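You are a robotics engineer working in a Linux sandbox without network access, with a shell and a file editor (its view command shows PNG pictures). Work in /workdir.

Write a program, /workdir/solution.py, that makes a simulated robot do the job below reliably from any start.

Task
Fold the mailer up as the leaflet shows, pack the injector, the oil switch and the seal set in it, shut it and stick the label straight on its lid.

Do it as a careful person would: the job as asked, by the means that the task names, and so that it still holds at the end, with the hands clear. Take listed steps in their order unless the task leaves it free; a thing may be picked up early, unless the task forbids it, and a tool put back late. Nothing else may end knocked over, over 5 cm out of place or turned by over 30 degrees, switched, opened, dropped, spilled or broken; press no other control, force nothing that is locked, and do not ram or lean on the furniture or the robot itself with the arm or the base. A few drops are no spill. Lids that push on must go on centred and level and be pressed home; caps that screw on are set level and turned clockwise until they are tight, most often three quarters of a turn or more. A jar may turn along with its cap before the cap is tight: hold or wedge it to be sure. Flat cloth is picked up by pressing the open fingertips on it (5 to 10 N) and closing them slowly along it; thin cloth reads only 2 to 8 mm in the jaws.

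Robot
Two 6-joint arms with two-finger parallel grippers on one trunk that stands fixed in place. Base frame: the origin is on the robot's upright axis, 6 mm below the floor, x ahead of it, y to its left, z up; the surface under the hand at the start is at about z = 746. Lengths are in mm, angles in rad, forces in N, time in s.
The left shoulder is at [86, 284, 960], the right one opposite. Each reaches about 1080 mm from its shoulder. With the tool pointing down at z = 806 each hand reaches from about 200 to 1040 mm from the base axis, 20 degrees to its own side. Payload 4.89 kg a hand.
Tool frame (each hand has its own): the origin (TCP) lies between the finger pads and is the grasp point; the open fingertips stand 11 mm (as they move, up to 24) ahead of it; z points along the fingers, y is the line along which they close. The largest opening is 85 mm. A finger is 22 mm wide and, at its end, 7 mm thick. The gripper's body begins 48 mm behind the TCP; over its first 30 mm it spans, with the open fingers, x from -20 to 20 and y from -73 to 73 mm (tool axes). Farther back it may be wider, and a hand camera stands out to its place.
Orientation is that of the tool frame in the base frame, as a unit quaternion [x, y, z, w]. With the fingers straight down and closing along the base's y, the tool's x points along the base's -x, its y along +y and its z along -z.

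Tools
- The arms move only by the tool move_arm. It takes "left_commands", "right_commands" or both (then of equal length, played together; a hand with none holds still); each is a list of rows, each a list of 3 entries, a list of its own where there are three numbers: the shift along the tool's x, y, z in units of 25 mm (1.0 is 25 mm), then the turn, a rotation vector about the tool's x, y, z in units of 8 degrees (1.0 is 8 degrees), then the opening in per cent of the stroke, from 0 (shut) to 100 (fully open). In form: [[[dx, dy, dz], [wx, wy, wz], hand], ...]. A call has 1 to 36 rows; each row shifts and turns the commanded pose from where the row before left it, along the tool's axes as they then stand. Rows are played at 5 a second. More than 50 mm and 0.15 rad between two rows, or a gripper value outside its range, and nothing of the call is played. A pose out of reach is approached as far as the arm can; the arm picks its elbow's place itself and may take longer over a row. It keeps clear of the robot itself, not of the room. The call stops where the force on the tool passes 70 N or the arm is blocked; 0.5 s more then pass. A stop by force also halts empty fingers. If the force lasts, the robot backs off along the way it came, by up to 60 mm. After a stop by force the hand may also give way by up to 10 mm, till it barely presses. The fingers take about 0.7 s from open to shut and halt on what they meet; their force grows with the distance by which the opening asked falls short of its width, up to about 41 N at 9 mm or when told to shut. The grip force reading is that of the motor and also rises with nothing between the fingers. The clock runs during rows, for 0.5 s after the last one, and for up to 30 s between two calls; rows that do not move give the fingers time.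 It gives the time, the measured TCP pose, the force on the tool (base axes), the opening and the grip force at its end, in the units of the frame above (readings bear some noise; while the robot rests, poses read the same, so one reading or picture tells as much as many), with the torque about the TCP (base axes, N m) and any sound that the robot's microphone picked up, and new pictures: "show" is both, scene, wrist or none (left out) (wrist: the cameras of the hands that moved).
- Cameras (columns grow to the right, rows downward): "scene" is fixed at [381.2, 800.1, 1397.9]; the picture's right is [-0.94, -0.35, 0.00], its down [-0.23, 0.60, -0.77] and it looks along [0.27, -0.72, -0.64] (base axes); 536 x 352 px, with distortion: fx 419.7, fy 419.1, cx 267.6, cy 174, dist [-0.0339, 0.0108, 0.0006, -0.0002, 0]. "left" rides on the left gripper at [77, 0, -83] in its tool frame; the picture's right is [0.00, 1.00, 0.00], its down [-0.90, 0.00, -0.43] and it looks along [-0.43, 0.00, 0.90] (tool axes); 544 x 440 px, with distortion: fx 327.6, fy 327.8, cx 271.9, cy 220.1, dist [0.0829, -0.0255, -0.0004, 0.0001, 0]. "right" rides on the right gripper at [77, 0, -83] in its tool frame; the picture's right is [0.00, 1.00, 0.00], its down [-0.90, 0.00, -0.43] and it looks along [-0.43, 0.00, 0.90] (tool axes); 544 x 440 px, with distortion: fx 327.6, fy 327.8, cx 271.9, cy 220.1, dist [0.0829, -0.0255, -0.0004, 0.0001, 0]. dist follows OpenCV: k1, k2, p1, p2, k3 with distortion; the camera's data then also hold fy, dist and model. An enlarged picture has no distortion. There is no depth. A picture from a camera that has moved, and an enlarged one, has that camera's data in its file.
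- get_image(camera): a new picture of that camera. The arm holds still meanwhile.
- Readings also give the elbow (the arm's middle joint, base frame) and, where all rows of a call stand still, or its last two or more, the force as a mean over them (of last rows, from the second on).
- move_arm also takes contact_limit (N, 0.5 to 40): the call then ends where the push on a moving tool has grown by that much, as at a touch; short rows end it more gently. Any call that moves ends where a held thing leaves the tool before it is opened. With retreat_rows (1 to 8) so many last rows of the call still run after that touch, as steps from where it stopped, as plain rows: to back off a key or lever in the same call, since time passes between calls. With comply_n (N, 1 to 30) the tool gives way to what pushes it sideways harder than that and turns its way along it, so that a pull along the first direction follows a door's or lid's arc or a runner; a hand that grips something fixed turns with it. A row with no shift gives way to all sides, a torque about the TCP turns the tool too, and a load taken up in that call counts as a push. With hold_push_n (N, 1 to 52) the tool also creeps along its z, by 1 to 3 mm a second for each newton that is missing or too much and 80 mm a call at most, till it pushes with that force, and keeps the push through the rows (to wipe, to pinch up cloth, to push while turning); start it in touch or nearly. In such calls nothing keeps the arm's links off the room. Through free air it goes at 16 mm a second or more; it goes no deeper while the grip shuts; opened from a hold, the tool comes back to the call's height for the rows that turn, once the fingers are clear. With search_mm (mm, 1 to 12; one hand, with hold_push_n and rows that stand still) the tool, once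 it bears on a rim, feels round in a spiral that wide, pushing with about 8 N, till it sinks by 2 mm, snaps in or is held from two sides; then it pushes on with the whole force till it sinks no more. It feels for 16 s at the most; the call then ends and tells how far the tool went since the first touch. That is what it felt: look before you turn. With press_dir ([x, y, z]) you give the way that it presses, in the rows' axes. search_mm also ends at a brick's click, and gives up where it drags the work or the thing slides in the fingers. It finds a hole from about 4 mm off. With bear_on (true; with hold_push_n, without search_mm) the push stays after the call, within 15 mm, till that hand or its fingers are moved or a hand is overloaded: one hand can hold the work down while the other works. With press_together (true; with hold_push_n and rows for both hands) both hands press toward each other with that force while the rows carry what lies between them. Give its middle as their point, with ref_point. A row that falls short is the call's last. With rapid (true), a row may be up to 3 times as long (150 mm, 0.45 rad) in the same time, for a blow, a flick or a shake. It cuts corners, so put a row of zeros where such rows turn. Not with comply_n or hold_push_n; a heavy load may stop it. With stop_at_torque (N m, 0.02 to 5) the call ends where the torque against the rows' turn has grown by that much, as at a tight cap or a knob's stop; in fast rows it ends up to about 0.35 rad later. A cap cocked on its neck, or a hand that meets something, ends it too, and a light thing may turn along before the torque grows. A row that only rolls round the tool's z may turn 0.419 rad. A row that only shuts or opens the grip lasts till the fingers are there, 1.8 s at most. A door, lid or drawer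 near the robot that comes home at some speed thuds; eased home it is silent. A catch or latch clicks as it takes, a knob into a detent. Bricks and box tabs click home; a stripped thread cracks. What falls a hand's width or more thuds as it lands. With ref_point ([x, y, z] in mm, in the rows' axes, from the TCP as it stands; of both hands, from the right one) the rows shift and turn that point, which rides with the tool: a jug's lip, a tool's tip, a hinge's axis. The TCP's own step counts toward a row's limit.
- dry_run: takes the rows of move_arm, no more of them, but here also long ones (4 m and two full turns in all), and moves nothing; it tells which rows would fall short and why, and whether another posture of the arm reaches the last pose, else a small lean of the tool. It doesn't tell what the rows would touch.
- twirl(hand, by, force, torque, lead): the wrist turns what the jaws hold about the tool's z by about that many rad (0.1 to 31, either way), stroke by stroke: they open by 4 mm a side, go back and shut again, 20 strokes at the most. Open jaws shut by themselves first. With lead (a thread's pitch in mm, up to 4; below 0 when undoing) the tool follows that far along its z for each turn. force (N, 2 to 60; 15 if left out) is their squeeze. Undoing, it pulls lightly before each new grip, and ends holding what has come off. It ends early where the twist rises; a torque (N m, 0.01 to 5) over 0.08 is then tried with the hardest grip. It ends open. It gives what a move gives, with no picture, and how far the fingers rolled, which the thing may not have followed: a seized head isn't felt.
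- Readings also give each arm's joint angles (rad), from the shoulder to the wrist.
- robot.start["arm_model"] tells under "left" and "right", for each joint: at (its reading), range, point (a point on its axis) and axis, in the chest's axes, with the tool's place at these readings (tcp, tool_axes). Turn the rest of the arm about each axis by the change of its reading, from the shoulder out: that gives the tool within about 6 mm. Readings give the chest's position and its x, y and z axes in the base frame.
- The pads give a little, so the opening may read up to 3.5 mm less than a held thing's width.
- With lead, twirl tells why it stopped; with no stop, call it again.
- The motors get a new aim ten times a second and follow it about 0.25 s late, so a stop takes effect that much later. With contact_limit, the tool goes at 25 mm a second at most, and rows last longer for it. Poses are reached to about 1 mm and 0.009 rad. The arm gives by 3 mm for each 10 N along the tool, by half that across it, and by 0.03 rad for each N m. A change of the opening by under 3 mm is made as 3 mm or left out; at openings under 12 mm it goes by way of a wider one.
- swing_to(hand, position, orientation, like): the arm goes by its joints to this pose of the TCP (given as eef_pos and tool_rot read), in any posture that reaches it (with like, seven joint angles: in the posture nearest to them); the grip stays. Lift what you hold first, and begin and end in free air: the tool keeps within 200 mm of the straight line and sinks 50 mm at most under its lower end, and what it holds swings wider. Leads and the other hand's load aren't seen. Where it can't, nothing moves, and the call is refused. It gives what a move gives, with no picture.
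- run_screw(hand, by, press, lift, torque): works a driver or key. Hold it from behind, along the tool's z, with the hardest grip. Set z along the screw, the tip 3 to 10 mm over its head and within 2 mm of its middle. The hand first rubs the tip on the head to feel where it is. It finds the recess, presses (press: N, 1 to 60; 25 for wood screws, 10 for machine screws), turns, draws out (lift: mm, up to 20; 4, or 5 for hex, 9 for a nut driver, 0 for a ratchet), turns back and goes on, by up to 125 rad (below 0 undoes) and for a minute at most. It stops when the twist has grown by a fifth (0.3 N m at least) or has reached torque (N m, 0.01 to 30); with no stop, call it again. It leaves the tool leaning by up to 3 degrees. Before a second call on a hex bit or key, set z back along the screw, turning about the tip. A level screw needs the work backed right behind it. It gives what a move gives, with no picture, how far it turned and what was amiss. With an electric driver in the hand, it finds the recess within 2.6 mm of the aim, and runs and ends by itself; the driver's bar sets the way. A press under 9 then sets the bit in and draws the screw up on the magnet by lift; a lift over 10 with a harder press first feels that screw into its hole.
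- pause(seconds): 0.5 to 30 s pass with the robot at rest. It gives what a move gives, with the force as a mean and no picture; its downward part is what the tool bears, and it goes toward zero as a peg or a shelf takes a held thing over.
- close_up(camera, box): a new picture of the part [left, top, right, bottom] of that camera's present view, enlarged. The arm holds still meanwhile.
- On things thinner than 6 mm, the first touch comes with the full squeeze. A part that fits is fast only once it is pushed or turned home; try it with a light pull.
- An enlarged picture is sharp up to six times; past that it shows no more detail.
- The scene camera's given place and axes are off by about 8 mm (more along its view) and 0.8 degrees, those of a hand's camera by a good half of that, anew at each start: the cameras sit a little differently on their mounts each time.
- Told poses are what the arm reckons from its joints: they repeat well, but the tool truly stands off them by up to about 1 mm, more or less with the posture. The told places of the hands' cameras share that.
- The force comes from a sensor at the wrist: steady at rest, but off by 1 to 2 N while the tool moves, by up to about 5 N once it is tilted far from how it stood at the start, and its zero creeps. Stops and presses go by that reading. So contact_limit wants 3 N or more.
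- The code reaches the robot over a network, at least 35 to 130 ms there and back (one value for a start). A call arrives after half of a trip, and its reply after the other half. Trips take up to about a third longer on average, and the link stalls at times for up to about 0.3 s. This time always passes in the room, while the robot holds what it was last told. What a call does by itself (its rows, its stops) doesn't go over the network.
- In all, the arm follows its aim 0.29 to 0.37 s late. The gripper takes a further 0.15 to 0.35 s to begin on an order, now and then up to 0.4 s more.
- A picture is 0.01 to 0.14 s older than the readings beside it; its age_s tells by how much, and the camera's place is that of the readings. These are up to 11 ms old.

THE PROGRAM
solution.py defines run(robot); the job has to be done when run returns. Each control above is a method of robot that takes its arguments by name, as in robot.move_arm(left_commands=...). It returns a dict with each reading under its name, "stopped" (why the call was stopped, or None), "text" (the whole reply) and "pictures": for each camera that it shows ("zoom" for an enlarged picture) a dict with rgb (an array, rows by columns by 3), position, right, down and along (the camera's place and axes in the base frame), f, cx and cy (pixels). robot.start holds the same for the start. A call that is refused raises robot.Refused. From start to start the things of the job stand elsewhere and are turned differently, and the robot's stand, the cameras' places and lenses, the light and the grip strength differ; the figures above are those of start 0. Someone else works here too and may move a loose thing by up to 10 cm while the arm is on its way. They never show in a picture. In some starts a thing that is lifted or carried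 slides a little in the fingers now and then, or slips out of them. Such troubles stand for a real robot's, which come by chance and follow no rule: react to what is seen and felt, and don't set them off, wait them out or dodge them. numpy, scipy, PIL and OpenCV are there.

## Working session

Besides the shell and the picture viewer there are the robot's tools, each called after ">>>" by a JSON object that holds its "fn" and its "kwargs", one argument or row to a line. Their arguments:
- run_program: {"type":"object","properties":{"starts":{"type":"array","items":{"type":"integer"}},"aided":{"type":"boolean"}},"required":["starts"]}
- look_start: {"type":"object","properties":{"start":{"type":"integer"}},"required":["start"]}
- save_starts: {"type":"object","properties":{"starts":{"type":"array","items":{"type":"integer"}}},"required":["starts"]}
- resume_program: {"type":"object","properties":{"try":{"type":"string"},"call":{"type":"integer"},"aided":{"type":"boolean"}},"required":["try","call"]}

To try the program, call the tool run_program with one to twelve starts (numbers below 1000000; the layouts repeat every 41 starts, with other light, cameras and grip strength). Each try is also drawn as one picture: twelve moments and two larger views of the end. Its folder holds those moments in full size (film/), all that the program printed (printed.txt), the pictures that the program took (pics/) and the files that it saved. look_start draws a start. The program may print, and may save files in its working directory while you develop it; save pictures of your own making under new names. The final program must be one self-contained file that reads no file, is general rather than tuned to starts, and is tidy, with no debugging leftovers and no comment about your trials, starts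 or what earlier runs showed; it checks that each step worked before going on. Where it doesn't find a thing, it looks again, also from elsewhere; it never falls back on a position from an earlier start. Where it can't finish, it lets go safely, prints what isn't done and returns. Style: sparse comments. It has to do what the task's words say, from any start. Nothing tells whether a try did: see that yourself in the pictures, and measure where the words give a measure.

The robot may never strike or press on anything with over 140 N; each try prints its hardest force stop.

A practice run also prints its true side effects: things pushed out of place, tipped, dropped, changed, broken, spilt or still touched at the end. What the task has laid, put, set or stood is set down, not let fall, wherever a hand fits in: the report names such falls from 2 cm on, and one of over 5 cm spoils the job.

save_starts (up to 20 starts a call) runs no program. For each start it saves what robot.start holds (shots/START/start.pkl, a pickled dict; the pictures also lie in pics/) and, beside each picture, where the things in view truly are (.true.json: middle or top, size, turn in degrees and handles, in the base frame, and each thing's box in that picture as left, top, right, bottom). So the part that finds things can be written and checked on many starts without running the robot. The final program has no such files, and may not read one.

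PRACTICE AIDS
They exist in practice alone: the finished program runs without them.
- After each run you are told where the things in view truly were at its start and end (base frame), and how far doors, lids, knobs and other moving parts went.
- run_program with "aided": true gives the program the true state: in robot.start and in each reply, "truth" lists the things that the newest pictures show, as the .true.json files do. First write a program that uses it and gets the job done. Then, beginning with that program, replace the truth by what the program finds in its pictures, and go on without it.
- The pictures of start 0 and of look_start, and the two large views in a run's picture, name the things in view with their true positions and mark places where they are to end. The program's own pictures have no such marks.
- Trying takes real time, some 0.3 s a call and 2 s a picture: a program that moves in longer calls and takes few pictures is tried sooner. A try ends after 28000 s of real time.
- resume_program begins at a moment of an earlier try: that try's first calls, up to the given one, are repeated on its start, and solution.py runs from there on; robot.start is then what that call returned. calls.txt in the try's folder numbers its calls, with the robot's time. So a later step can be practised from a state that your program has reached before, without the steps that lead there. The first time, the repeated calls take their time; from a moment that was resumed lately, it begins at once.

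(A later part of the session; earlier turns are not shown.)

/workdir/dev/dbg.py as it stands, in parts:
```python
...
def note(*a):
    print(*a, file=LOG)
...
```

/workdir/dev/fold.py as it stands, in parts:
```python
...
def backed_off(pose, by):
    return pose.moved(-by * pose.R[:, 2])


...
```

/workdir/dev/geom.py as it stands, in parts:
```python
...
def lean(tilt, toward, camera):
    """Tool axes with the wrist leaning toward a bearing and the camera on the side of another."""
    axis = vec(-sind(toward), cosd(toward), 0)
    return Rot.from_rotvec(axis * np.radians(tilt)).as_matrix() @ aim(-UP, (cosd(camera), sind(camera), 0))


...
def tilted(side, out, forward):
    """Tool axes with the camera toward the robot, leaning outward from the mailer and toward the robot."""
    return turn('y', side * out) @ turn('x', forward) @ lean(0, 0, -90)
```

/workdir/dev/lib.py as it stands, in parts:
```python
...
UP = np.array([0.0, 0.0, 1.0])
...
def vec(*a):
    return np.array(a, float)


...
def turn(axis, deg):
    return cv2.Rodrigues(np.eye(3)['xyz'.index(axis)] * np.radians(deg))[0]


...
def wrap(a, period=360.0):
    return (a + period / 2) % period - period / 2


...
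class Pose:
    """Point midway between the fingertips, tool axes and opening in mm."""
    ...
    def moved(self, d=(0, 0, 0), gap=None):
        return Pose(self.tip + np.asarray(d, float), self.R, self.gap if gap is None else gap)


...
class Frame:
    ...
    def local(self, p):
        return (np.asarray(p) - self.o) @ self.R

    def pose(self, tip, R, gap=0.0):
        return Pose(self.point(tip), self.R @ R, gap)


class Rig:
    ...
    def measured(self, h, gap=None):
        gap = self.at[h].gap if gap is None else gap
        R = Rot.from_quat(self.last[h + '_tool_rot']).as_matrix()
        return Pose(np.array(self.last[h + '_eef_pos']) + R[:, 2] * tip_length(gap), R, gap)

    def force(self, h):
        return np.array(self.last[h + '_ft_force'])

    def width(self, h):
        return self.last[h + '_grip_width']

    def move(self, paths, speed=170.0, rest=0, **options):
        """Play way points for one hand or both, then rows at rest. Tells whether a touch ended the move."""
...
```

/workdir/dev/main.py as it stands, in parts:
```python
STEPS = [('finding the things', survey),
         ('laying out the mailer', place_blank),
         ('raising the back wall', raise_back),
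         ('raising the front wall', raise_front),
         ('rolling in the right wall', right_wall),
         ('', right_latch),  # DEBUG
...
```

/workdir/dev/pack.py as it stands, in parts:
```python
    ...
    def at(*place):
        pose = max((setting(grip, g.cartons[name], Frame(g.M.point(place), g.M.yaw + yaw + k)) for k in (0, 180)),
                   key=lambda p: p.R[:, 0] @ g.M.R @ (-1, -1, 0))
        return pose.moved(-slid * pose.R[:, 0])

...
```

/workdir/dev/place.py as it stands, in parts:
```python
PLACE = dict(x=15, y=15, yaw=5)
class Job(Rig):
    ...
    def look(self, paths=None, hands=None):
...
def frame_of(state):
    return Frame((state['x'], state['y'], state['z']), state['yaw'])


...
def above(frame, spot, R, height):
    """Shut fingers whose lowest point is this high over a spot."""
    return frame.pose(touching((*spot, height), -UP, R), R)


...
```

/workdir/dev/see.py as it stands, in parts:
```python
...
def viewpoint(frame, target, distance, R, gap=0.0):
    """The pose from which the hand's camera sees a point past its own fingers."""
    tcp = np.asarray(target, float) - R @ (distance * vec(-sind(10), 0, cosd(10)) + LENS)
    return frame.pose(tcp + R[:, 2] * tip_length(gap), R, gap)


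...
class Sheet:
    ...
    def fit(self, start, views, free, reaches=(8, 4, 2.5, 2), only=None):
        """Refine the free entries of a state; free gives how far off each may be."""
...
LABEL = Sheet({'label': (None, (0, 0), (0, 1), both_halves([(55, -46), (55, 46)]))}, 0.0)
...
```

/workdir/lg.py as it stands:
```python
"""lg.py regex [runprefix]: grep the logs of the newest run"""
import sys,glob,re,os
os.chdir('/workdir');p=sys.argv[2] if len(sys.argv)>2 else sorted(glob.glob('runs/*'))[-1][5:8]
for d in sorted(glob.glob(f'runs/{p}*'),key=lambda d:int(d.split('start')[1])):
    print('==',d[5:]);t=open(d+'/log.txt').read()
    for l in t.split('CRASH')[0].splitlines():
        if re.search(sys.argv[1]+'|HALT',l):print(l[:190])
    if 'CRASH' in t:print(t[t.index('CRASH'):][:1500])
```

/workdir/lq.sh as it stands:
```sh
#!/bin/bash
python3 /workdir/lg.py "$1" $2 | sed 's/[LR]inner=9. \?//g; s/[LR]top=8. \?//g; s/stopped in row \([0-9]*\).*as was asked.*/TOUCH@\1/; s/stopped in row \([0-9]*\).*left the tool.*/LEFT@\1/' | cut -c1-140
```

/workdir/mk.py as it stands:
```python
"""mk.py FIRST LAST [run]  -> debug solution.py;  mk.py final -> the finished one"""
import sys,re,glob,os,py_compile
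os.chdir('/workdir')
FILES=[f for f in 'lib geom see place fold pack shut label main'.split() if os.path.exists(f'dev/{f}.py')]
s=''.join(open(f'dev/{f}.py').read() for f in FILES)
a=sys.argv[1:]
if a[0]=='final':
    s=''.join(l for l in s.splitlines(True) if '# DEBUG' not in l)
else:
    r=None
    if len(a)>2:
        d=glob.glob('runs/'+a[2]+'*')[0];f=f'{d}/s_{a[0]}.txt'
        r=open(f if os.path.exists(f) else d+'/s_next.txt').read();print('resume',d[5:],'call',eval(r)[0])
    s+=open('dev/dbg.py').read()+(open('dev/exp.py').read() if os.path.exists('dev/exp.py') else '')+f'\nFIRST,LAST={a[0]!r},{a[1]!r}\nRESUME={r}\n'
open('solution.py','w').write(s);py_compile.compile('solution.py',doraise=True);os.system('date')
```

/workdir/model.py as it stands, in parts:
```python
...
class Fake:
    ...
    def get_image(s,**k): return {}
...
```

View /tmp/a.png

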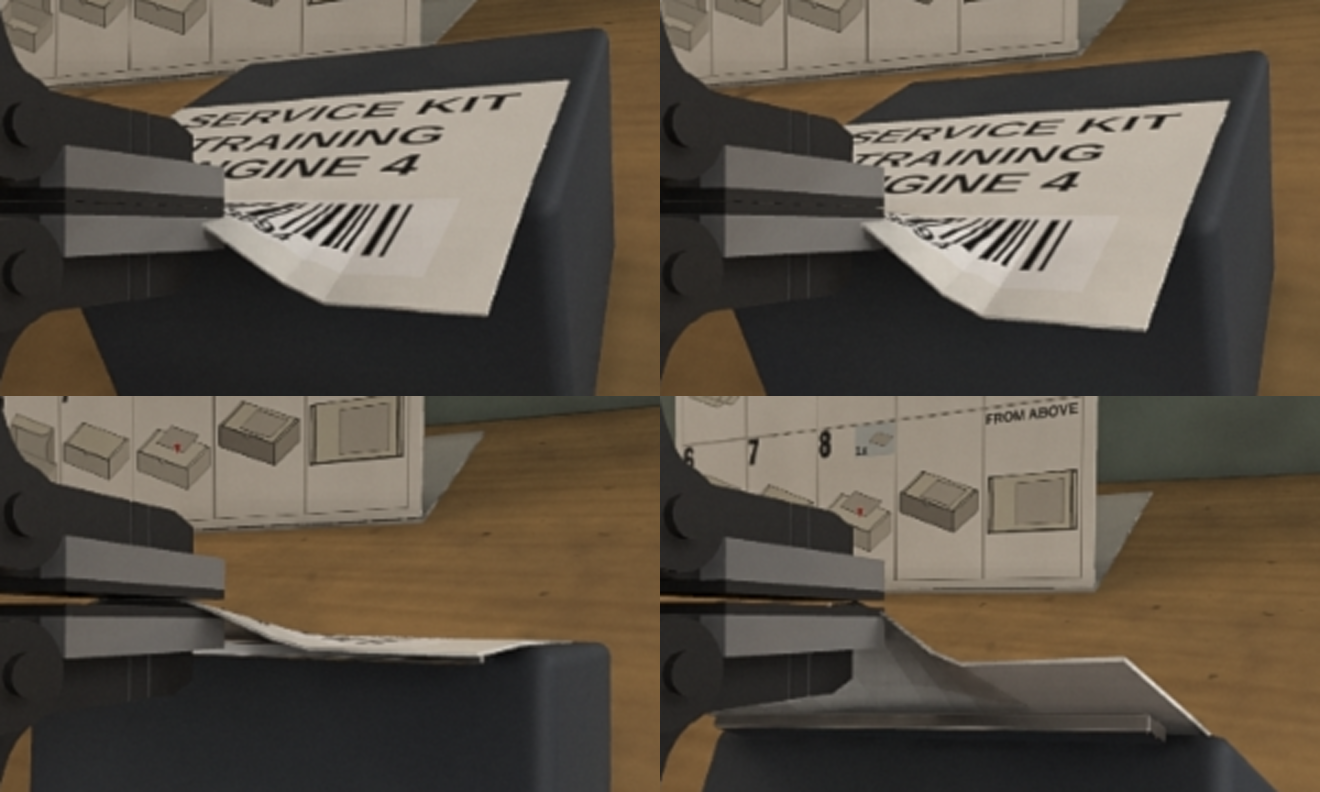

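```bash
cd /workdir && cat > dev/exp.py <<'E'
def lab(g,tag,zoom=None):
    for c in ('right',): g.robot.get_image(camera=c)
    t=g.robot.T.get('label'); f=g.robot.T.get('label feeder'); L=g.M if zoom=='box' else frame_of(g.label); s=lambda a:','.join('%.0f'%x for x in a)
    note('LAB',tag,t and '%s y%.0f t%d z%s'%(s(L.local(t['centre'])),wrap(t['yaw']-L.yaw),t['tilt'],s(vec(*t['foot_top_z'])-L.o[2])),'feed',f and s(L.local(f['centre'])),'F',(g.force('right')@L.R).round(1),g.width('right'))
def e1(g):
    L=frame_of(g.label)
    views=g.look({'right':viewpoint(L,(0,0,0),260,tilted(1,20,0))})+g.look({'right':viewpoint(L,(0,-20,0),230,tilted(1,-10,-10))})
    g.label=LABEL.fit(g.label,views,dict(PLACE,z=2)); g.label['z']=g.box['z']+75; L=frame_of(g.label)
    R=turn('x',72)@lean(0,0,0); tip=vec(0,-32,4)
    p=L.pose(tip,R,24)
    g.move({'right':[backed_off(p,25).moved(UP*90),backed_off(p,25)]},rest=1)
    g.move({'right':p},speed=30,rest=1); lab(g,'in')
    g.move({'right':p.moved(gap=0)},rest=4); lab(g,'shut')
    g.move({'right':p.moved(gap=0)},rest=10); lab(g,'wait')
    for s in (2,4,6,9,12,16,22,30,45,60,80,100):
        g.move({'right':L.pose(tip+(0,-s,0),R,0)},speed=15,rest=2); lab(g,'pull %d'%s)
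        f=g.robot.T.get('label feeder')
        if f and L.local(f['centre'])[1]<26: break
STEPS+=[('',e1)]
E
python3 mk.py e1 e1 038; cat > rm.py <<'E'
"""rm.py run cols scale idx... : rotated right-hand pictures"""
import cv2,numpy as np,glob,sys
fs=sorted(glob.glob('runs/%s*/pics/*right.png'%sys.argv[1]));c=int(sys.argv[2]);k=float(sys.argv[3])
ims=[cv2.resize(cv2.rotate(cv2.imread(fs[int(i)])[40:360,150:420],cv2.ROTATE_90_CLOCKWISE),None,fx=k,fy=k,interpolation=cv2.INTER_CUBIC) for i in sys.argv[4:]]
ims+=[0*ims[0]]*(-len(ims)%c)
cv2.imwrite('/tmp/a.png',np.vstack([np.hstack(ims[i:i+c]) for i in range(0,len(ims),c)]))
E
```

```text
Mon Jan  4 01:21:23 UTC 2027
resume 038_start0 call 299
```

>>> {"fn": "resume_program", "kwargs": {
  "try": "038_start0",
  "call": 299,
  "aided": true
}}

```text
start 0: the program ran to its end; ended at 597 s after 30 calls; force stops 0; side effects: sk label is still touched; picture: runs/040_start0/film.png
truly, at the start (base frame, mm): mailer middle [641.0, 50.0, 747.0], turned -84.0 degrees; injector middle [866.0, 302.0, 757.0], turned -101.0 degrees; mailer inside top [645.0, 50.0, 749.0], turned -84.0 degrees; oil switch middle [706.0, 466.0, 762.0], turned 77.0 degrees; seal set middle [565.0, 402.0, 757.0], turned -169.0 degrees; label middle [681.0, -267.0, 821.0], turned -83.0 degrees; mailer right inner wall middle [662.0, -151.0, 747.0], turned to 0.0 degrees (shut 90.0, open 0.0); mailer right wall top middle [659.0, -117.0, 747.0], turned to 0.0 degrees (shut 90.0, open 0.0); label feeder middle [717.0, -262.0, 783.0], turned -83.0 degrees; mailer right outer wall middle [655.0, -84.0, 747.0], turned to 0.0 degrees (shut 90.0, open 0.0); mailer right front ear middle [564.0, -87.0, 747.0], turned to -0.0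 degrees (shut 90.0, open 0.0); mailer right back ear middle [745.0, -68.0, 747.0], turned to 0.0 degrees (shut 90.0, open 0.0); mailer front wall middle [550.0, 40.0, 747.0], turned to 0.0 degrees (shut 90.0, open 0.0); mailer right lid wing middle [836.0, -45.0, 747.0], turned to 0.0 degrees (shut 90.0, open 0.0); mailer back wall middle [733.0, 59.0, 747.0], turned to -0.0 degrees (shut 90.0, open 0.0); mailer left inner wall middle [620.0, 250.0, 747.0], turned to 0.0 degrees (shut 90.0, open 0.0)
truly, at the end (base frame, mm): label middle [655.0, -270.0, 822.0], turned -83.0 degrees; label feeder middle [700.0, -264.0, 796.0], turned -83.0 degrees; mailer right wall top middle [624.0, -67.0, 809.0], turned to 83.6 degrees (shut 90.0, open 0.0); mailer right outer wall middle [625.0, -70.0, 778.0], turned to 89.6 degrees (shut 90.0, open 0.0); mailer right inner wall middle [624.0, -63.0, 779.0], turned to 95.7 degrees (shut 90.0, open 0.0); mailer left wall top middle [624.0, 134.0, 809.0], turned to 90.3 degrees (shut 90.0, open 0.0); mailer left lid wing middle [624.0, 124.0, 784.0], turned to 92.8 degrees (shut 90.0, open 0.0); mailer left outer wall middle [624.0, 137.0, 778.0], turned to 89.5 degrees (shut 90.0, open 0.0); mailer lid middle [625.0, 33.0, 806.0], turned to 91.5 degrees (shut 90.0, open 0.0); mailer front wall middle [562.0, 33.0, 778.0], turned to 89.3 degrees (shut 90.0, open 0.0); mailer tuck flap middle [565.0, 33.0, 777.0], turned to 88.1 degrees (shut 90.0, open 0.0); mailer back wall middle [685.0, 34.0, 778.0], turned to 90.8 degrees (shut 90.0, open 0.0)
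truly, parts that move: mailer right inner wall turns from 90 (shut) to 0 (open) degrees: 0 at the start, 0 to 95.7 on the way, 95.7 at the end; mailer right wall top turns from 90 (shut) to 0 (open) degrees: 0 at the start, 0 to 83.6 on the way, 83.6 at the end; mailer right outer wall turns from 90 (shut) to 0 (open) degrees: 0 at the start, 0 to 89.6 on the way, 89.6 at the end; mailer right front ear turns from 90 (shut) to 0 (open) degrees: -0 at the start, -0 to -0 on the way, -0 at the end; mailer right back ear turns from 90 (shut) to 0 (open) degrees: 0 at the start, 0 to 0 on the way, 0 at the end; mailer front wall turns from 90 (shut) to 0 (open) degrees: 0 at the start, 0 to 89.3 on the way, 89.3 at the end; mailer right lid wing turns from 90 (shut) to 0 (open) degrees: 0 at the start, 0 to 90.3 on the way, 90.3 at the end; mailer back wall turns from 90 (shut) to 0 (open) degrees: -0 at the start, -0 to 90.8 on the way, 90.8 at the end
```

```bash
cd /workdir; ./lq.sh '^[^t]|stop|heard' | tail -42; python3 rm.py 040 3 1.3 3 6 -2
```

```text
== 040_start0
STAGE e1 299 t=568
LAB in 0,1,0 y-0 t0 z-1,1 feed -0,37,-38 F [ 1.   0.4 -0.1] 24.8
LAB shut 0,1,4 y-0 t0 z-1,10 feed -0,37,-38 F [-0.3  3.5  7.3] 0.5
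LAB wait 0,1,4 y-0 t0 z-1,10 feed -0,37,-38 F [2.  1.9 6.8] 0.5
LAB pull 2 0,1,4 y-0 t0 z-1,9 feed -0,37,-38 F [ 0.7 10.1  6.9] 0.7
LAB pull 4 0,1,4 y-0 t0 z-1,9 feed -0,37,-38 F [ 1.6 12.4  7.2] 0.7
LAB pull 6 0,-0,4 y-0 t1 z-1,9 feed -0,37,-37 F [ 1.  15.4  6.6] 0.7
LAB pull 9 -0,-4,3 y-0 t3 z-3,9 feed -0,35,-34 F [ 0.4 15.3  5.4] 0.7
LAB pull 12 0,-7,2 y-0 t5 z-4,9 feed 0,33,-33 F [ 3.  14.7  5.2] 0.7
LAB pull 16 -0,-11,1 y-0 t9 z-7,9 feed -0,30,-30 F [ 1.3 14.1  4.4] 0.5
LAB pull 22 -0,-18,1 y-0 t13 z-10,13 feed -0,27,-27 F [-0.  13.5  2.1] 0.5
LAB pull 30 0,-26,1 y-0 t16 z-12,14 feed -0,20,-25 F [ 1.3 13.8  0.7] 0.5
DONE 326 t=597
SEE end | 
```

View /tmp/a.png

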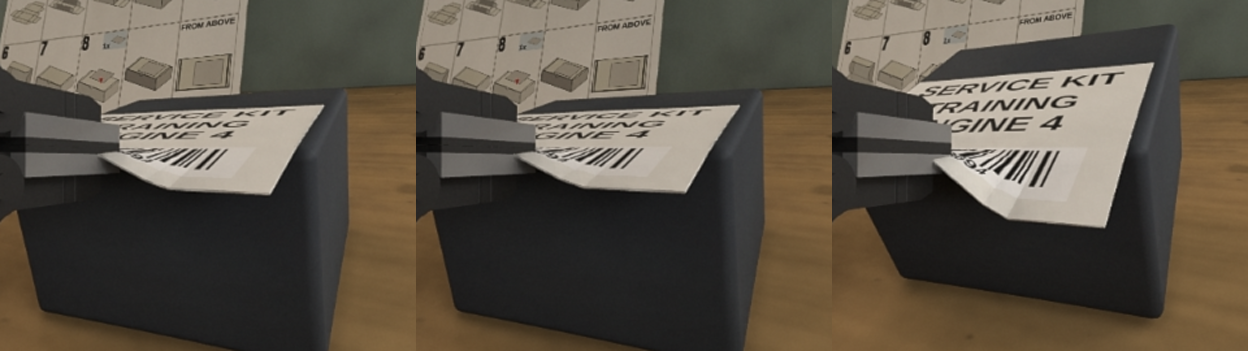

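```bash
cd /workdir && python3 - <<'E'
f=open('dev/exp.py').read()
a=f.index("    g.move({'right':p},speed=30,rest=1)")
f=f[:a]+'''    g.move({'right':p},speed=30,rest=3); F0=g.force('right')
    g.move({'right':p.moved(gap=0)},rest=4); lab(g,'shut')
    last=18
    for al in (18,30,45,60,75,90,90,90):
        p=g.at['right']; piv=p.tip+17*p.R[:,2]; R=L.R@turn('x',90-al)@lean(0,0,0)
        g.move({'right':Pose(piv-17*R[:,2],R,0)},speed=20,rest=3)
        for k in range(2):
            F=g.force('right')-F0-(5 if al>20 else 1)*R[:,2]
            g.move({'right':g.at['right'].moved(F/2.5)},speed=20,rest=3)
        lab(g,'al %d tip %s'%(al,L.local(g.measured('right').tip).round(1)))
STEPS+=[('',e1)]
'''
open('dev/exp.py','w').write(f)
E
python3 mk.py e1 e1 038
```

```text
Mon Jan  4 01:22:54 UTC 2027
resume 038_start0 call 299
```

>>> {"fn": "resume_program", "kwargs": {
  "try": "038_start0",
  "call": 299,
  "aided": true
}}

```text
start 0: the program ran to its end; ended at 622 s after 44 calls; force stops 0; side effects: none; picture: runs/041_start0/film.png
truly, at the start (base frame, mm): mailer middle [641.0, 50.0, 747.0], turned -84.0 degrees; injector middle [866.0, 302.0, 757.0], turned -101.0 degrees; mailer inside top [645.0, 50.0, 749.0], turned -84.0 degrees; oil switch middle [706.0, 466.0, 762.0], turned 77.0 degrees; seal set middle [565.0, 402.0, 757.0], turned -169.0 degrees; label middle [681.0, -267.0, 821.0], turned -83.0 degrees; mailer right inner wall middle [662.0, -151.0, 747.0], turned to 0.0 degrees (shut 90.0, open 0.0); mailer right wall top middle [659.0, -117.0, 747.0], turned to 0.0 degrees (shut 90.0, open 0.0); label feeder middle [717.0, -262.0, 783.0], turned -83.0 degrees; mailer right outer wall middle [655.0, -84.0, 747.0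], turned to 0.0 degrees (shut 90.0, open 0.0); mailer right front ear middle [564.0, -87.0, 747.0], turned to -0.0 degrees (shut 90.0, open 0.0); mailer right back ear middle [745.0, -68.0, 747.0], turned to 0.0 degrees (shut 90.0, open 0.0); mailer front wall middle [550.0, 40.0, 747.0], turned to 0.0 degrees (shut 90.0, open 0.0); mailer right lid wing middle [836.0, -45.0, 747.0], turned to 0.0 degrees (shut 90.0, open 0.0); mailer back wall middle [733.0, 59.0, 747.0], turned to -0.0 degrees (shut 90.0, open 0.0); mailer left inner wall middle [620.0, 250.0, 747.0], turned to 0.0 degrees (shut 90.0, open 0.0)
truly, at the end (base frame, mm): label middle [681.0, -267.0, 821.0], turned -83.0 degrees; label feeder middle [717.0, -262.0, 783.0], turned -83.0 degrees; mailer right wall top middle [624.0, -67.0, 809.0], turned to 83.6 degrees (shut 90.0, open 0.0); mailer right outer wall middle [625.0, -70.0, 778.0], turned to 89.6 degrees (shut 90.0, open 0.0); mailer right inner wall middle [624.0, -63.0, 779.0], turned to 95.7 degrees (shut 90.0, open 0.0); mailer left wall top middle [624.0, 134.0, 809.0], turned to 90.3 degrees (shut 90.0, open 0.0); mailer left lid wing middle [624.0, 124.0, 784.0], turned to 92.8 degrees (shut 90.0, open 0.0); mailer left outer wall middle [624.0, 137.0, 778.0], turned to 89.5 degrees (shut 90.0, open 0.0); mailer lid middle [625.0, 33.0, 806.0], turned to 91.5 degrees (shut 90.0, open 0.0); mailer front wall middle [562.0, 33.0, 778.0], turned to 89.3 degrees (shut 90.0, open 0.0); mailer tuck flap middle [565.0, 33.0, 777.0], turned to 88.1 degrees (shut 90.0, open 0.0); mailer back wall middle [685.0, 34.0, 778.0], turned to 90.8 degrees (shut 90.0, open 0.0)
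truly, parts that move: mailer right inner wall turns from 90 (shut) to 0 (open) degrees: 0 at the start, 0 to 95.7 on the way, 95.7 at the end; mailer right wall top turns from 90 (shut) to 0 (open) degrees: 0 at the start, 0 to 83.6 on the way, 83.6 at the end; mailer right outer wall turns from 90 (shut) to 0 (open) degrees: 0 at the start, 0 to 89.6 on the way, 89.6 at the end; mailer right front ear turns from 90 (shut) to 0 (open) degrees: -0 at the start, -0 to -0 on the way, -0 at the end; mailer right back ear turns from 90 (shut) to 0 (open) degrees: 0 at the start, 0 to 0 on the way, 0 at the end; mailer front wall turns from 90 (shut) to 0 (open) degrees: 0 at the start, 0 to 89.3 on the way, 89.3 at the end; mailer right lid wing turns from 90 (shut) to 0 (open) degrees: 0 at the start, 0 to 90.3 on the way, 90.3 at the end; mailer back wall turns from 90 (shut) to 0 (open) degrees: -0 at the start, -0 to 90.8 on the way, 90.8 at the end
```

```bash
cd /workdir; ./lq.sh '^[^t]|stop|heard' | tail -42; python3 rm.py 041 3 1.3 3 5 6 7 8 10
```

```text
== 041_start0
STAGE e1 299 t=568
LAB shut 0,1,4 y-0 t0 z-1,10 feed -0,37,-38 F [1.9 2.2 5.4] 0.5
LAB al 18 tip [  0.2 -31.3   6.7] 0,1,5 y-0 t0 z-1,10 feed -0,37,-38 F [1.  0.8 0.2] 0.5
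LAB al 30 tip [  0.2 -29.7  10.2] 0,1,8 y-0 t0 z-1,16 feed -0,37,-38 F [ 3.7  3.9 -2.5] 0.5
LAB al 45 tip [  0.2 -27.2  13.7] 0,1,11 y-0 t0 z-1,23 feed -0,37,-38 F [ 1.2  4.4 -3.5] 0.5
LAB al 60 tip [  0.  -25.1  19.2] 0,1,13 y-0 t0 z-1,28 feed -0,37,-38 F [ 0.5  0.3 -1.9] 0.5
LAB al 75 tip [ -1.5 -20.9  24.5] 0,1,15 y-0 t0 z-1,31 feed -0,37,-38 F [ 1.   0.5 -2. ] 0.5
LAB al 90 tip [ -2.2 -16.   28.1] 0,1,15 y-0 t0 z-1,31 feed -0,37,-38 F [-0.   0.4 -1.5] 0.5
LAB al 90 tip [ -2.8 -16.2  29.9] 0,1,15 y-0 t0 z-1,31 feed -0,37,-38 F [ 0.2 -0.  -6.1] 0.5
t=617.0 | r 300,39,107 e 0,0,0 F 0,0,-1 g 0.0 LEFT@2
LAB al 90 tip [ -3.8 -16.5  36. ] 0,1,0 y-0 t0 z-1,1 feed -0,37,-38 F [-0.4 -0.1 -0.7] 0.0
DONE 340 t=621
SEE end | 
```

View /tmp/a.png

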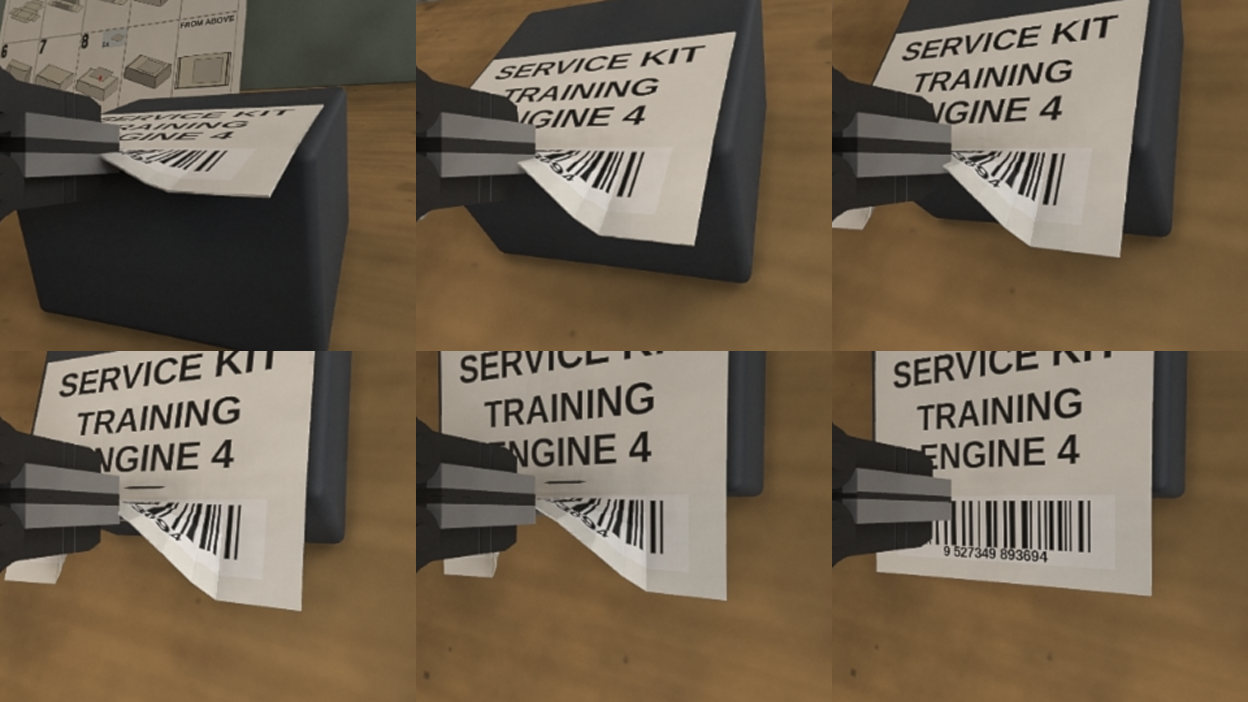

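```bash
cd /workdir
python3 - <<'E'
f=open('dev/exp.py').read()
a=f.index("    R=turn('x',72)")
f=f[:a]+'''    g.move({'right':L.pose((40,-70,110),turn('x',55)@lean(0,0,0),24)})
    R=lean(35,170,-150)
    g.move({'left':[above(L,(-10,70),R,z) for z in (90,8)]}); g.move({'left':above(L,(-10,70),R,-14)},speed=25,rest=1); note('hold',g.force('left'))
def e2(g):
    L=frame_of(g.label); R=turn('x',55)@lean(0,0,0)
    for u,steps in ((40,(2,4,7,10,15,22)),(0,(2,4,6,8,11,14,18,24,32,45))):
        tip=vec(u,-15.3,1.2)-19*R[:,2]
        p=L.pose(tip,R,40)
        g.move({'right':[backed_off(p,35).moved(UP*20),backed_off(p,25).moved(UP*-12)]},rest=1)
        g.move({'right':p.moved(UP*-3)},speed=30,rest=2)
        g.move({'right':[p.moved(gap=30),p.moved(gap=0)]},rest=4); lab(g,'shut %s'%g.last['right_finger_force'])
        for s in steps:
            g.move({'right':L.pose(tip+(0,0,s),R,0)},speed=15,rest=2); lab(g,'lift %d'%s)
        g.move({'right':p.moved(gap=0)},speed=20); g.move({'right':p},rest=3); g.move({'right':backed_off(p,35)}); lab(g,'off')
STEPS=STEPS[:1]+[('',e1),('',e2)]
'''
open('dev/exp.py','w').write(f)
E
python3 mk.py survey e2
```

```text
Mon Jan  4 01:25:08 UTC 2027
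```

>>> {"fn": "run_program", "kwargs": {
  "starts": [0],
  "aided": true
}}

```text
start 0: the program ran to its end; ended at 91 s after 74 calls; force stops 1, the hardest at 70 N; side effects: sk label feed is still touched; sk label is still touched; picture: runs/042_start0/film.png
truly, at the start (base frame, mm): mailer middle [641.0, 50.0, 747.0], turned -84.0 degrees; injector middle [866.0, 302.0, 757.0], turned -101.0 degrees; mailer inside top [645.0, 50.0, 749.0], turned -84.0 degrees; oil switch middle [706.0, 466.0, 762.0], turned 77.0 degrees; seal set middle [565.0, 402.0, 757.0], turned -169.0 degrees; label middle [681.0, -267.0, 821.0], turned -83.0 degrees; mailer right inner wall middle [662.0, -151.0, 747.0], turned to 0.0 degrees (shut 90.0, open 0.0); mailer right wall top middle [659.0, -117.0, 747.0], turned to 0.0 degrees (shut 90.0, open 0.0); label feeder middle [717.0, -262.0, 783.0], turned -83.0 degrees; mailer right outer wall middle [655.0, -84.0, 747.0], turned to 0.0 degrees (shut 90.0, open 0.0); mailer right front ear middle [564.0, -87.0, 747.0], turned to -0.0 degrees (shut 90.0, open 0.0); mailer right back ear middle [745.0, -68.0, 747.0], turned to 0.0 degrees (shut 90.0, open 0.0); mailer front wall middle [550.0, 40.0, 747.0], turned to 0.0 degrees (shut 90.0, open 0.0); mailer right lid wing middle [836.0, -45.0, 747.0], turned to 0.0 degrees (shut 90.0, open 0.0); mailer back wall middle [733.0, 59.0, 747.0], turned to -0.0 degrees (shut 90.0, open 0.0); mailer left inner wall middle [620.0, 250.0, 747.0], turned to 0.0 degrees (shut 90.0, open 0.0)
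truly, at the end (base frame, mm): mailer middle [641.0, 50.0, 748.0], turned -84.0 degrees; injector middle [866.0, 302.0, 757.0], turned -101.0 degrees; mailer inside top [645.0, 50.0, 749.0], turned -84.0 degrees; oil switch middle [706.0, 466.0, 762.0], turned 77.0 degrees; seal set middle [565.0, 402.0, 757.0], turned -169.0 degrees; label middle [672.0, -270.0, 829.0], turned -84.0 degrees; label feeder middle [708.0, -265.0, 783.0], turned -84.0 degrees; mailer right inner wall middle [662.0, -151.0, 748.0], turned to -0.0 degrees (shut 90.0, open 0.0); mailer right wall top middle [659.0, -117.0, 748.0], turned to -0.0 degrees (shut 90.0, open 0.0); mailer right back ear middle [745.0, -67.0, 748.0], turned to 0.0 degrees (shut 90.0, open 0.0); mailer right outer wall middle [655.0, -84.0, 748.0], turned to 0.0 degrees (shut 90.0, open 0.0); mailer right front ear middle [564.0, -87.0, 748.0], turned to -0.0 degrees (shut 90.0, open 0.0); mailer right lid wing middle [836.0, -45.0, 748.0], turned to 0.0 degrees (shut 90.0, open 0.0); mailer back wall middle [733.0, 59.0, 747.0], turned to 0.0 degrees (shut 90.0, open 0.0); mailer lid middle [823.0, 69.0, 747.0], turned to 0.0 degrees (shut 90.0, open 0.0); mailer front wall middle [550.0, 40.0, 748.0], turned to -0.0 degrees (shut 90.0, open 0.0)
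truly, parts that move: mailer right inner wall turns from 90 (shut) to 0 (open) degrees: 0 at the start, 0 to 0 on the way, -0 at the end; mailer right wall top turns from 90 (shut) to 0 (open) degrees: 0 at the start, 0 to 0 on the way, -0 at the end; mailer right outer wall turns from 90 (shut) to 0 (open) degrees: 0 at the start, 0 to 0 on the way, 0 at the end; mailer right front ear turns from 90 (shut) to 0 (open) degrees: -0 at the start, -0 to -0 on the way, -0 at the end; mailer right back ear turns from 90 (shut) to 0 (open) degrees: 0 at the start, 0 to 0 on the way, 0 at the end; mailer front wall turns from 90 (shut) to 0 (open) degrees: 0 at the start, 0 to 0 on the way, -0 at the end; mailer right lid wing turns from 90 (shut) to 0 (open) degrees: 0 at the start, 0 to 0 on the way, 0 at the end; mailer back wall turns from 90 (shut) to 0 (open) degrees: -0 at the start, -0 to -0 on the way, 0 at the end
```

```bash
cd /workdir; ./lq.sh '^[^t]|stop|heard' | tail -42; python3 rm.py 042 3 1.3 7 10 13 20 24 25
```

```text
== 042_start0
STAGE survey 0 t=0
SEE survey edge 446 -89.6 err -0.5,0.1,0.7 -0.2d t0 | 
STAGE e1 18 t=26
hold [ 0.4  1.3 23.3]
STAGE e2 25 t=41
LAB shut 33.5 -1,1,9 y-0 t0 z-1,19 feed -0,37,-38 F [-1.3  2.1 -0.2] 0.5
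LAB lift 2 -1,1,9 y-0 t0 z-1,19 feed -0,37,-38 F [-1.8  4.6 -2.8] 0.5
LAB lift 4 -1,1,9 y-0 t0 z-1,19 feed -0,37,-38 F [-2.5  5.1 -6.3] 0.5
LAB lift 7 -1,1,10 y-0 t0 z-1,20 feed -0,37,-38 F [ -3.1   5.5 -13. ] 0.7
LAB lift 10 -1,1,10 y-0 t0 z-1,21 feed -0,37,-38 F [ -2.9   6.3 -18.1] 0.7
LAB lift 15 1,-0,17 y-0 t15 z0,33 feed -0,37,-38 F [0.6 0.5 0. ] 0.5
LAB lift 22 1,-0,20 y-0 t21 z0,40 feed -0,37,-38 F [ 0.9  0.8 -0.2] 0.5
LAB off 0,1,0 y-0 t0 z0,1 feed -0,37,-38 F [ 1.2  0.2 -0.5] 40.0
LAB shut 33.6 0,1,9 y-0 t0 z0,18 feed -0,37,-38 F [2.3 3.4 1.3] 0.5
LAB lift 2 0,1,9 y-0 t0 z0,18 feed -0,37,-38 F [ 2.8  3.1 -1. ] 0.5
LAB lift 4 0,1,9 y-0 t0 z0,19 feed -0,37,-38 F [ 3.   4.1 -5.4] 0.5
LAB lift 6 0,1,9 y-0 t0 z0,19 feed -0,37,-38 F [ 2.6  3.7 -8. ] 0.5
LAB lift 8 0,1,10 y-0 t0 z0,19 feed -0,37,-38 F [  1.5   6.6 -12.3] 0.5
LAB lift 11 0,1,10 y-0 t0 z0,20 feed -0,37,-38 F [  0.8   7.7 -18.8] 0.7
LAB lift 14 0,2,10 y-0 t0 z0,21 feed -0,37,-37 F [  1.3   9.6 -22.1] 0.7
LAB lift 18 0,2,13 y-0 t2 z1,24 feed -0,37,-36 F [  1.   11.6 -24.7] 0.7
LAB lift 24 1,3,16 y-0 t4 z4,29 feed 1,35,-33 F [  0.5  12.6 -25.9] 1.2
LAB lift 32 1,3,21 y-0 t8 z6,36 feed 0,33,-30 F [  0.1  13.6 -26.9] 1.2
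LAB lift 45 1,3,29 y-1 t14 z10,48 feed 1,29,-24 F [  1.1  14.4 -26.2] 1.6
t=91.0 | r 319,-33,94 e 0,0,0 F 0,1,0 g 20.0 stops so far: 1, the hardest at 70 N stopped in row 1 (left hand): the force on the tool passed
HALT the arm was stopped in row 1 (left hand): the force on the tool passed its limit at 70 N (the readings are from after the stop)
SEE end err -0.5,0.1,0.7 -0.2d t0 | 
```

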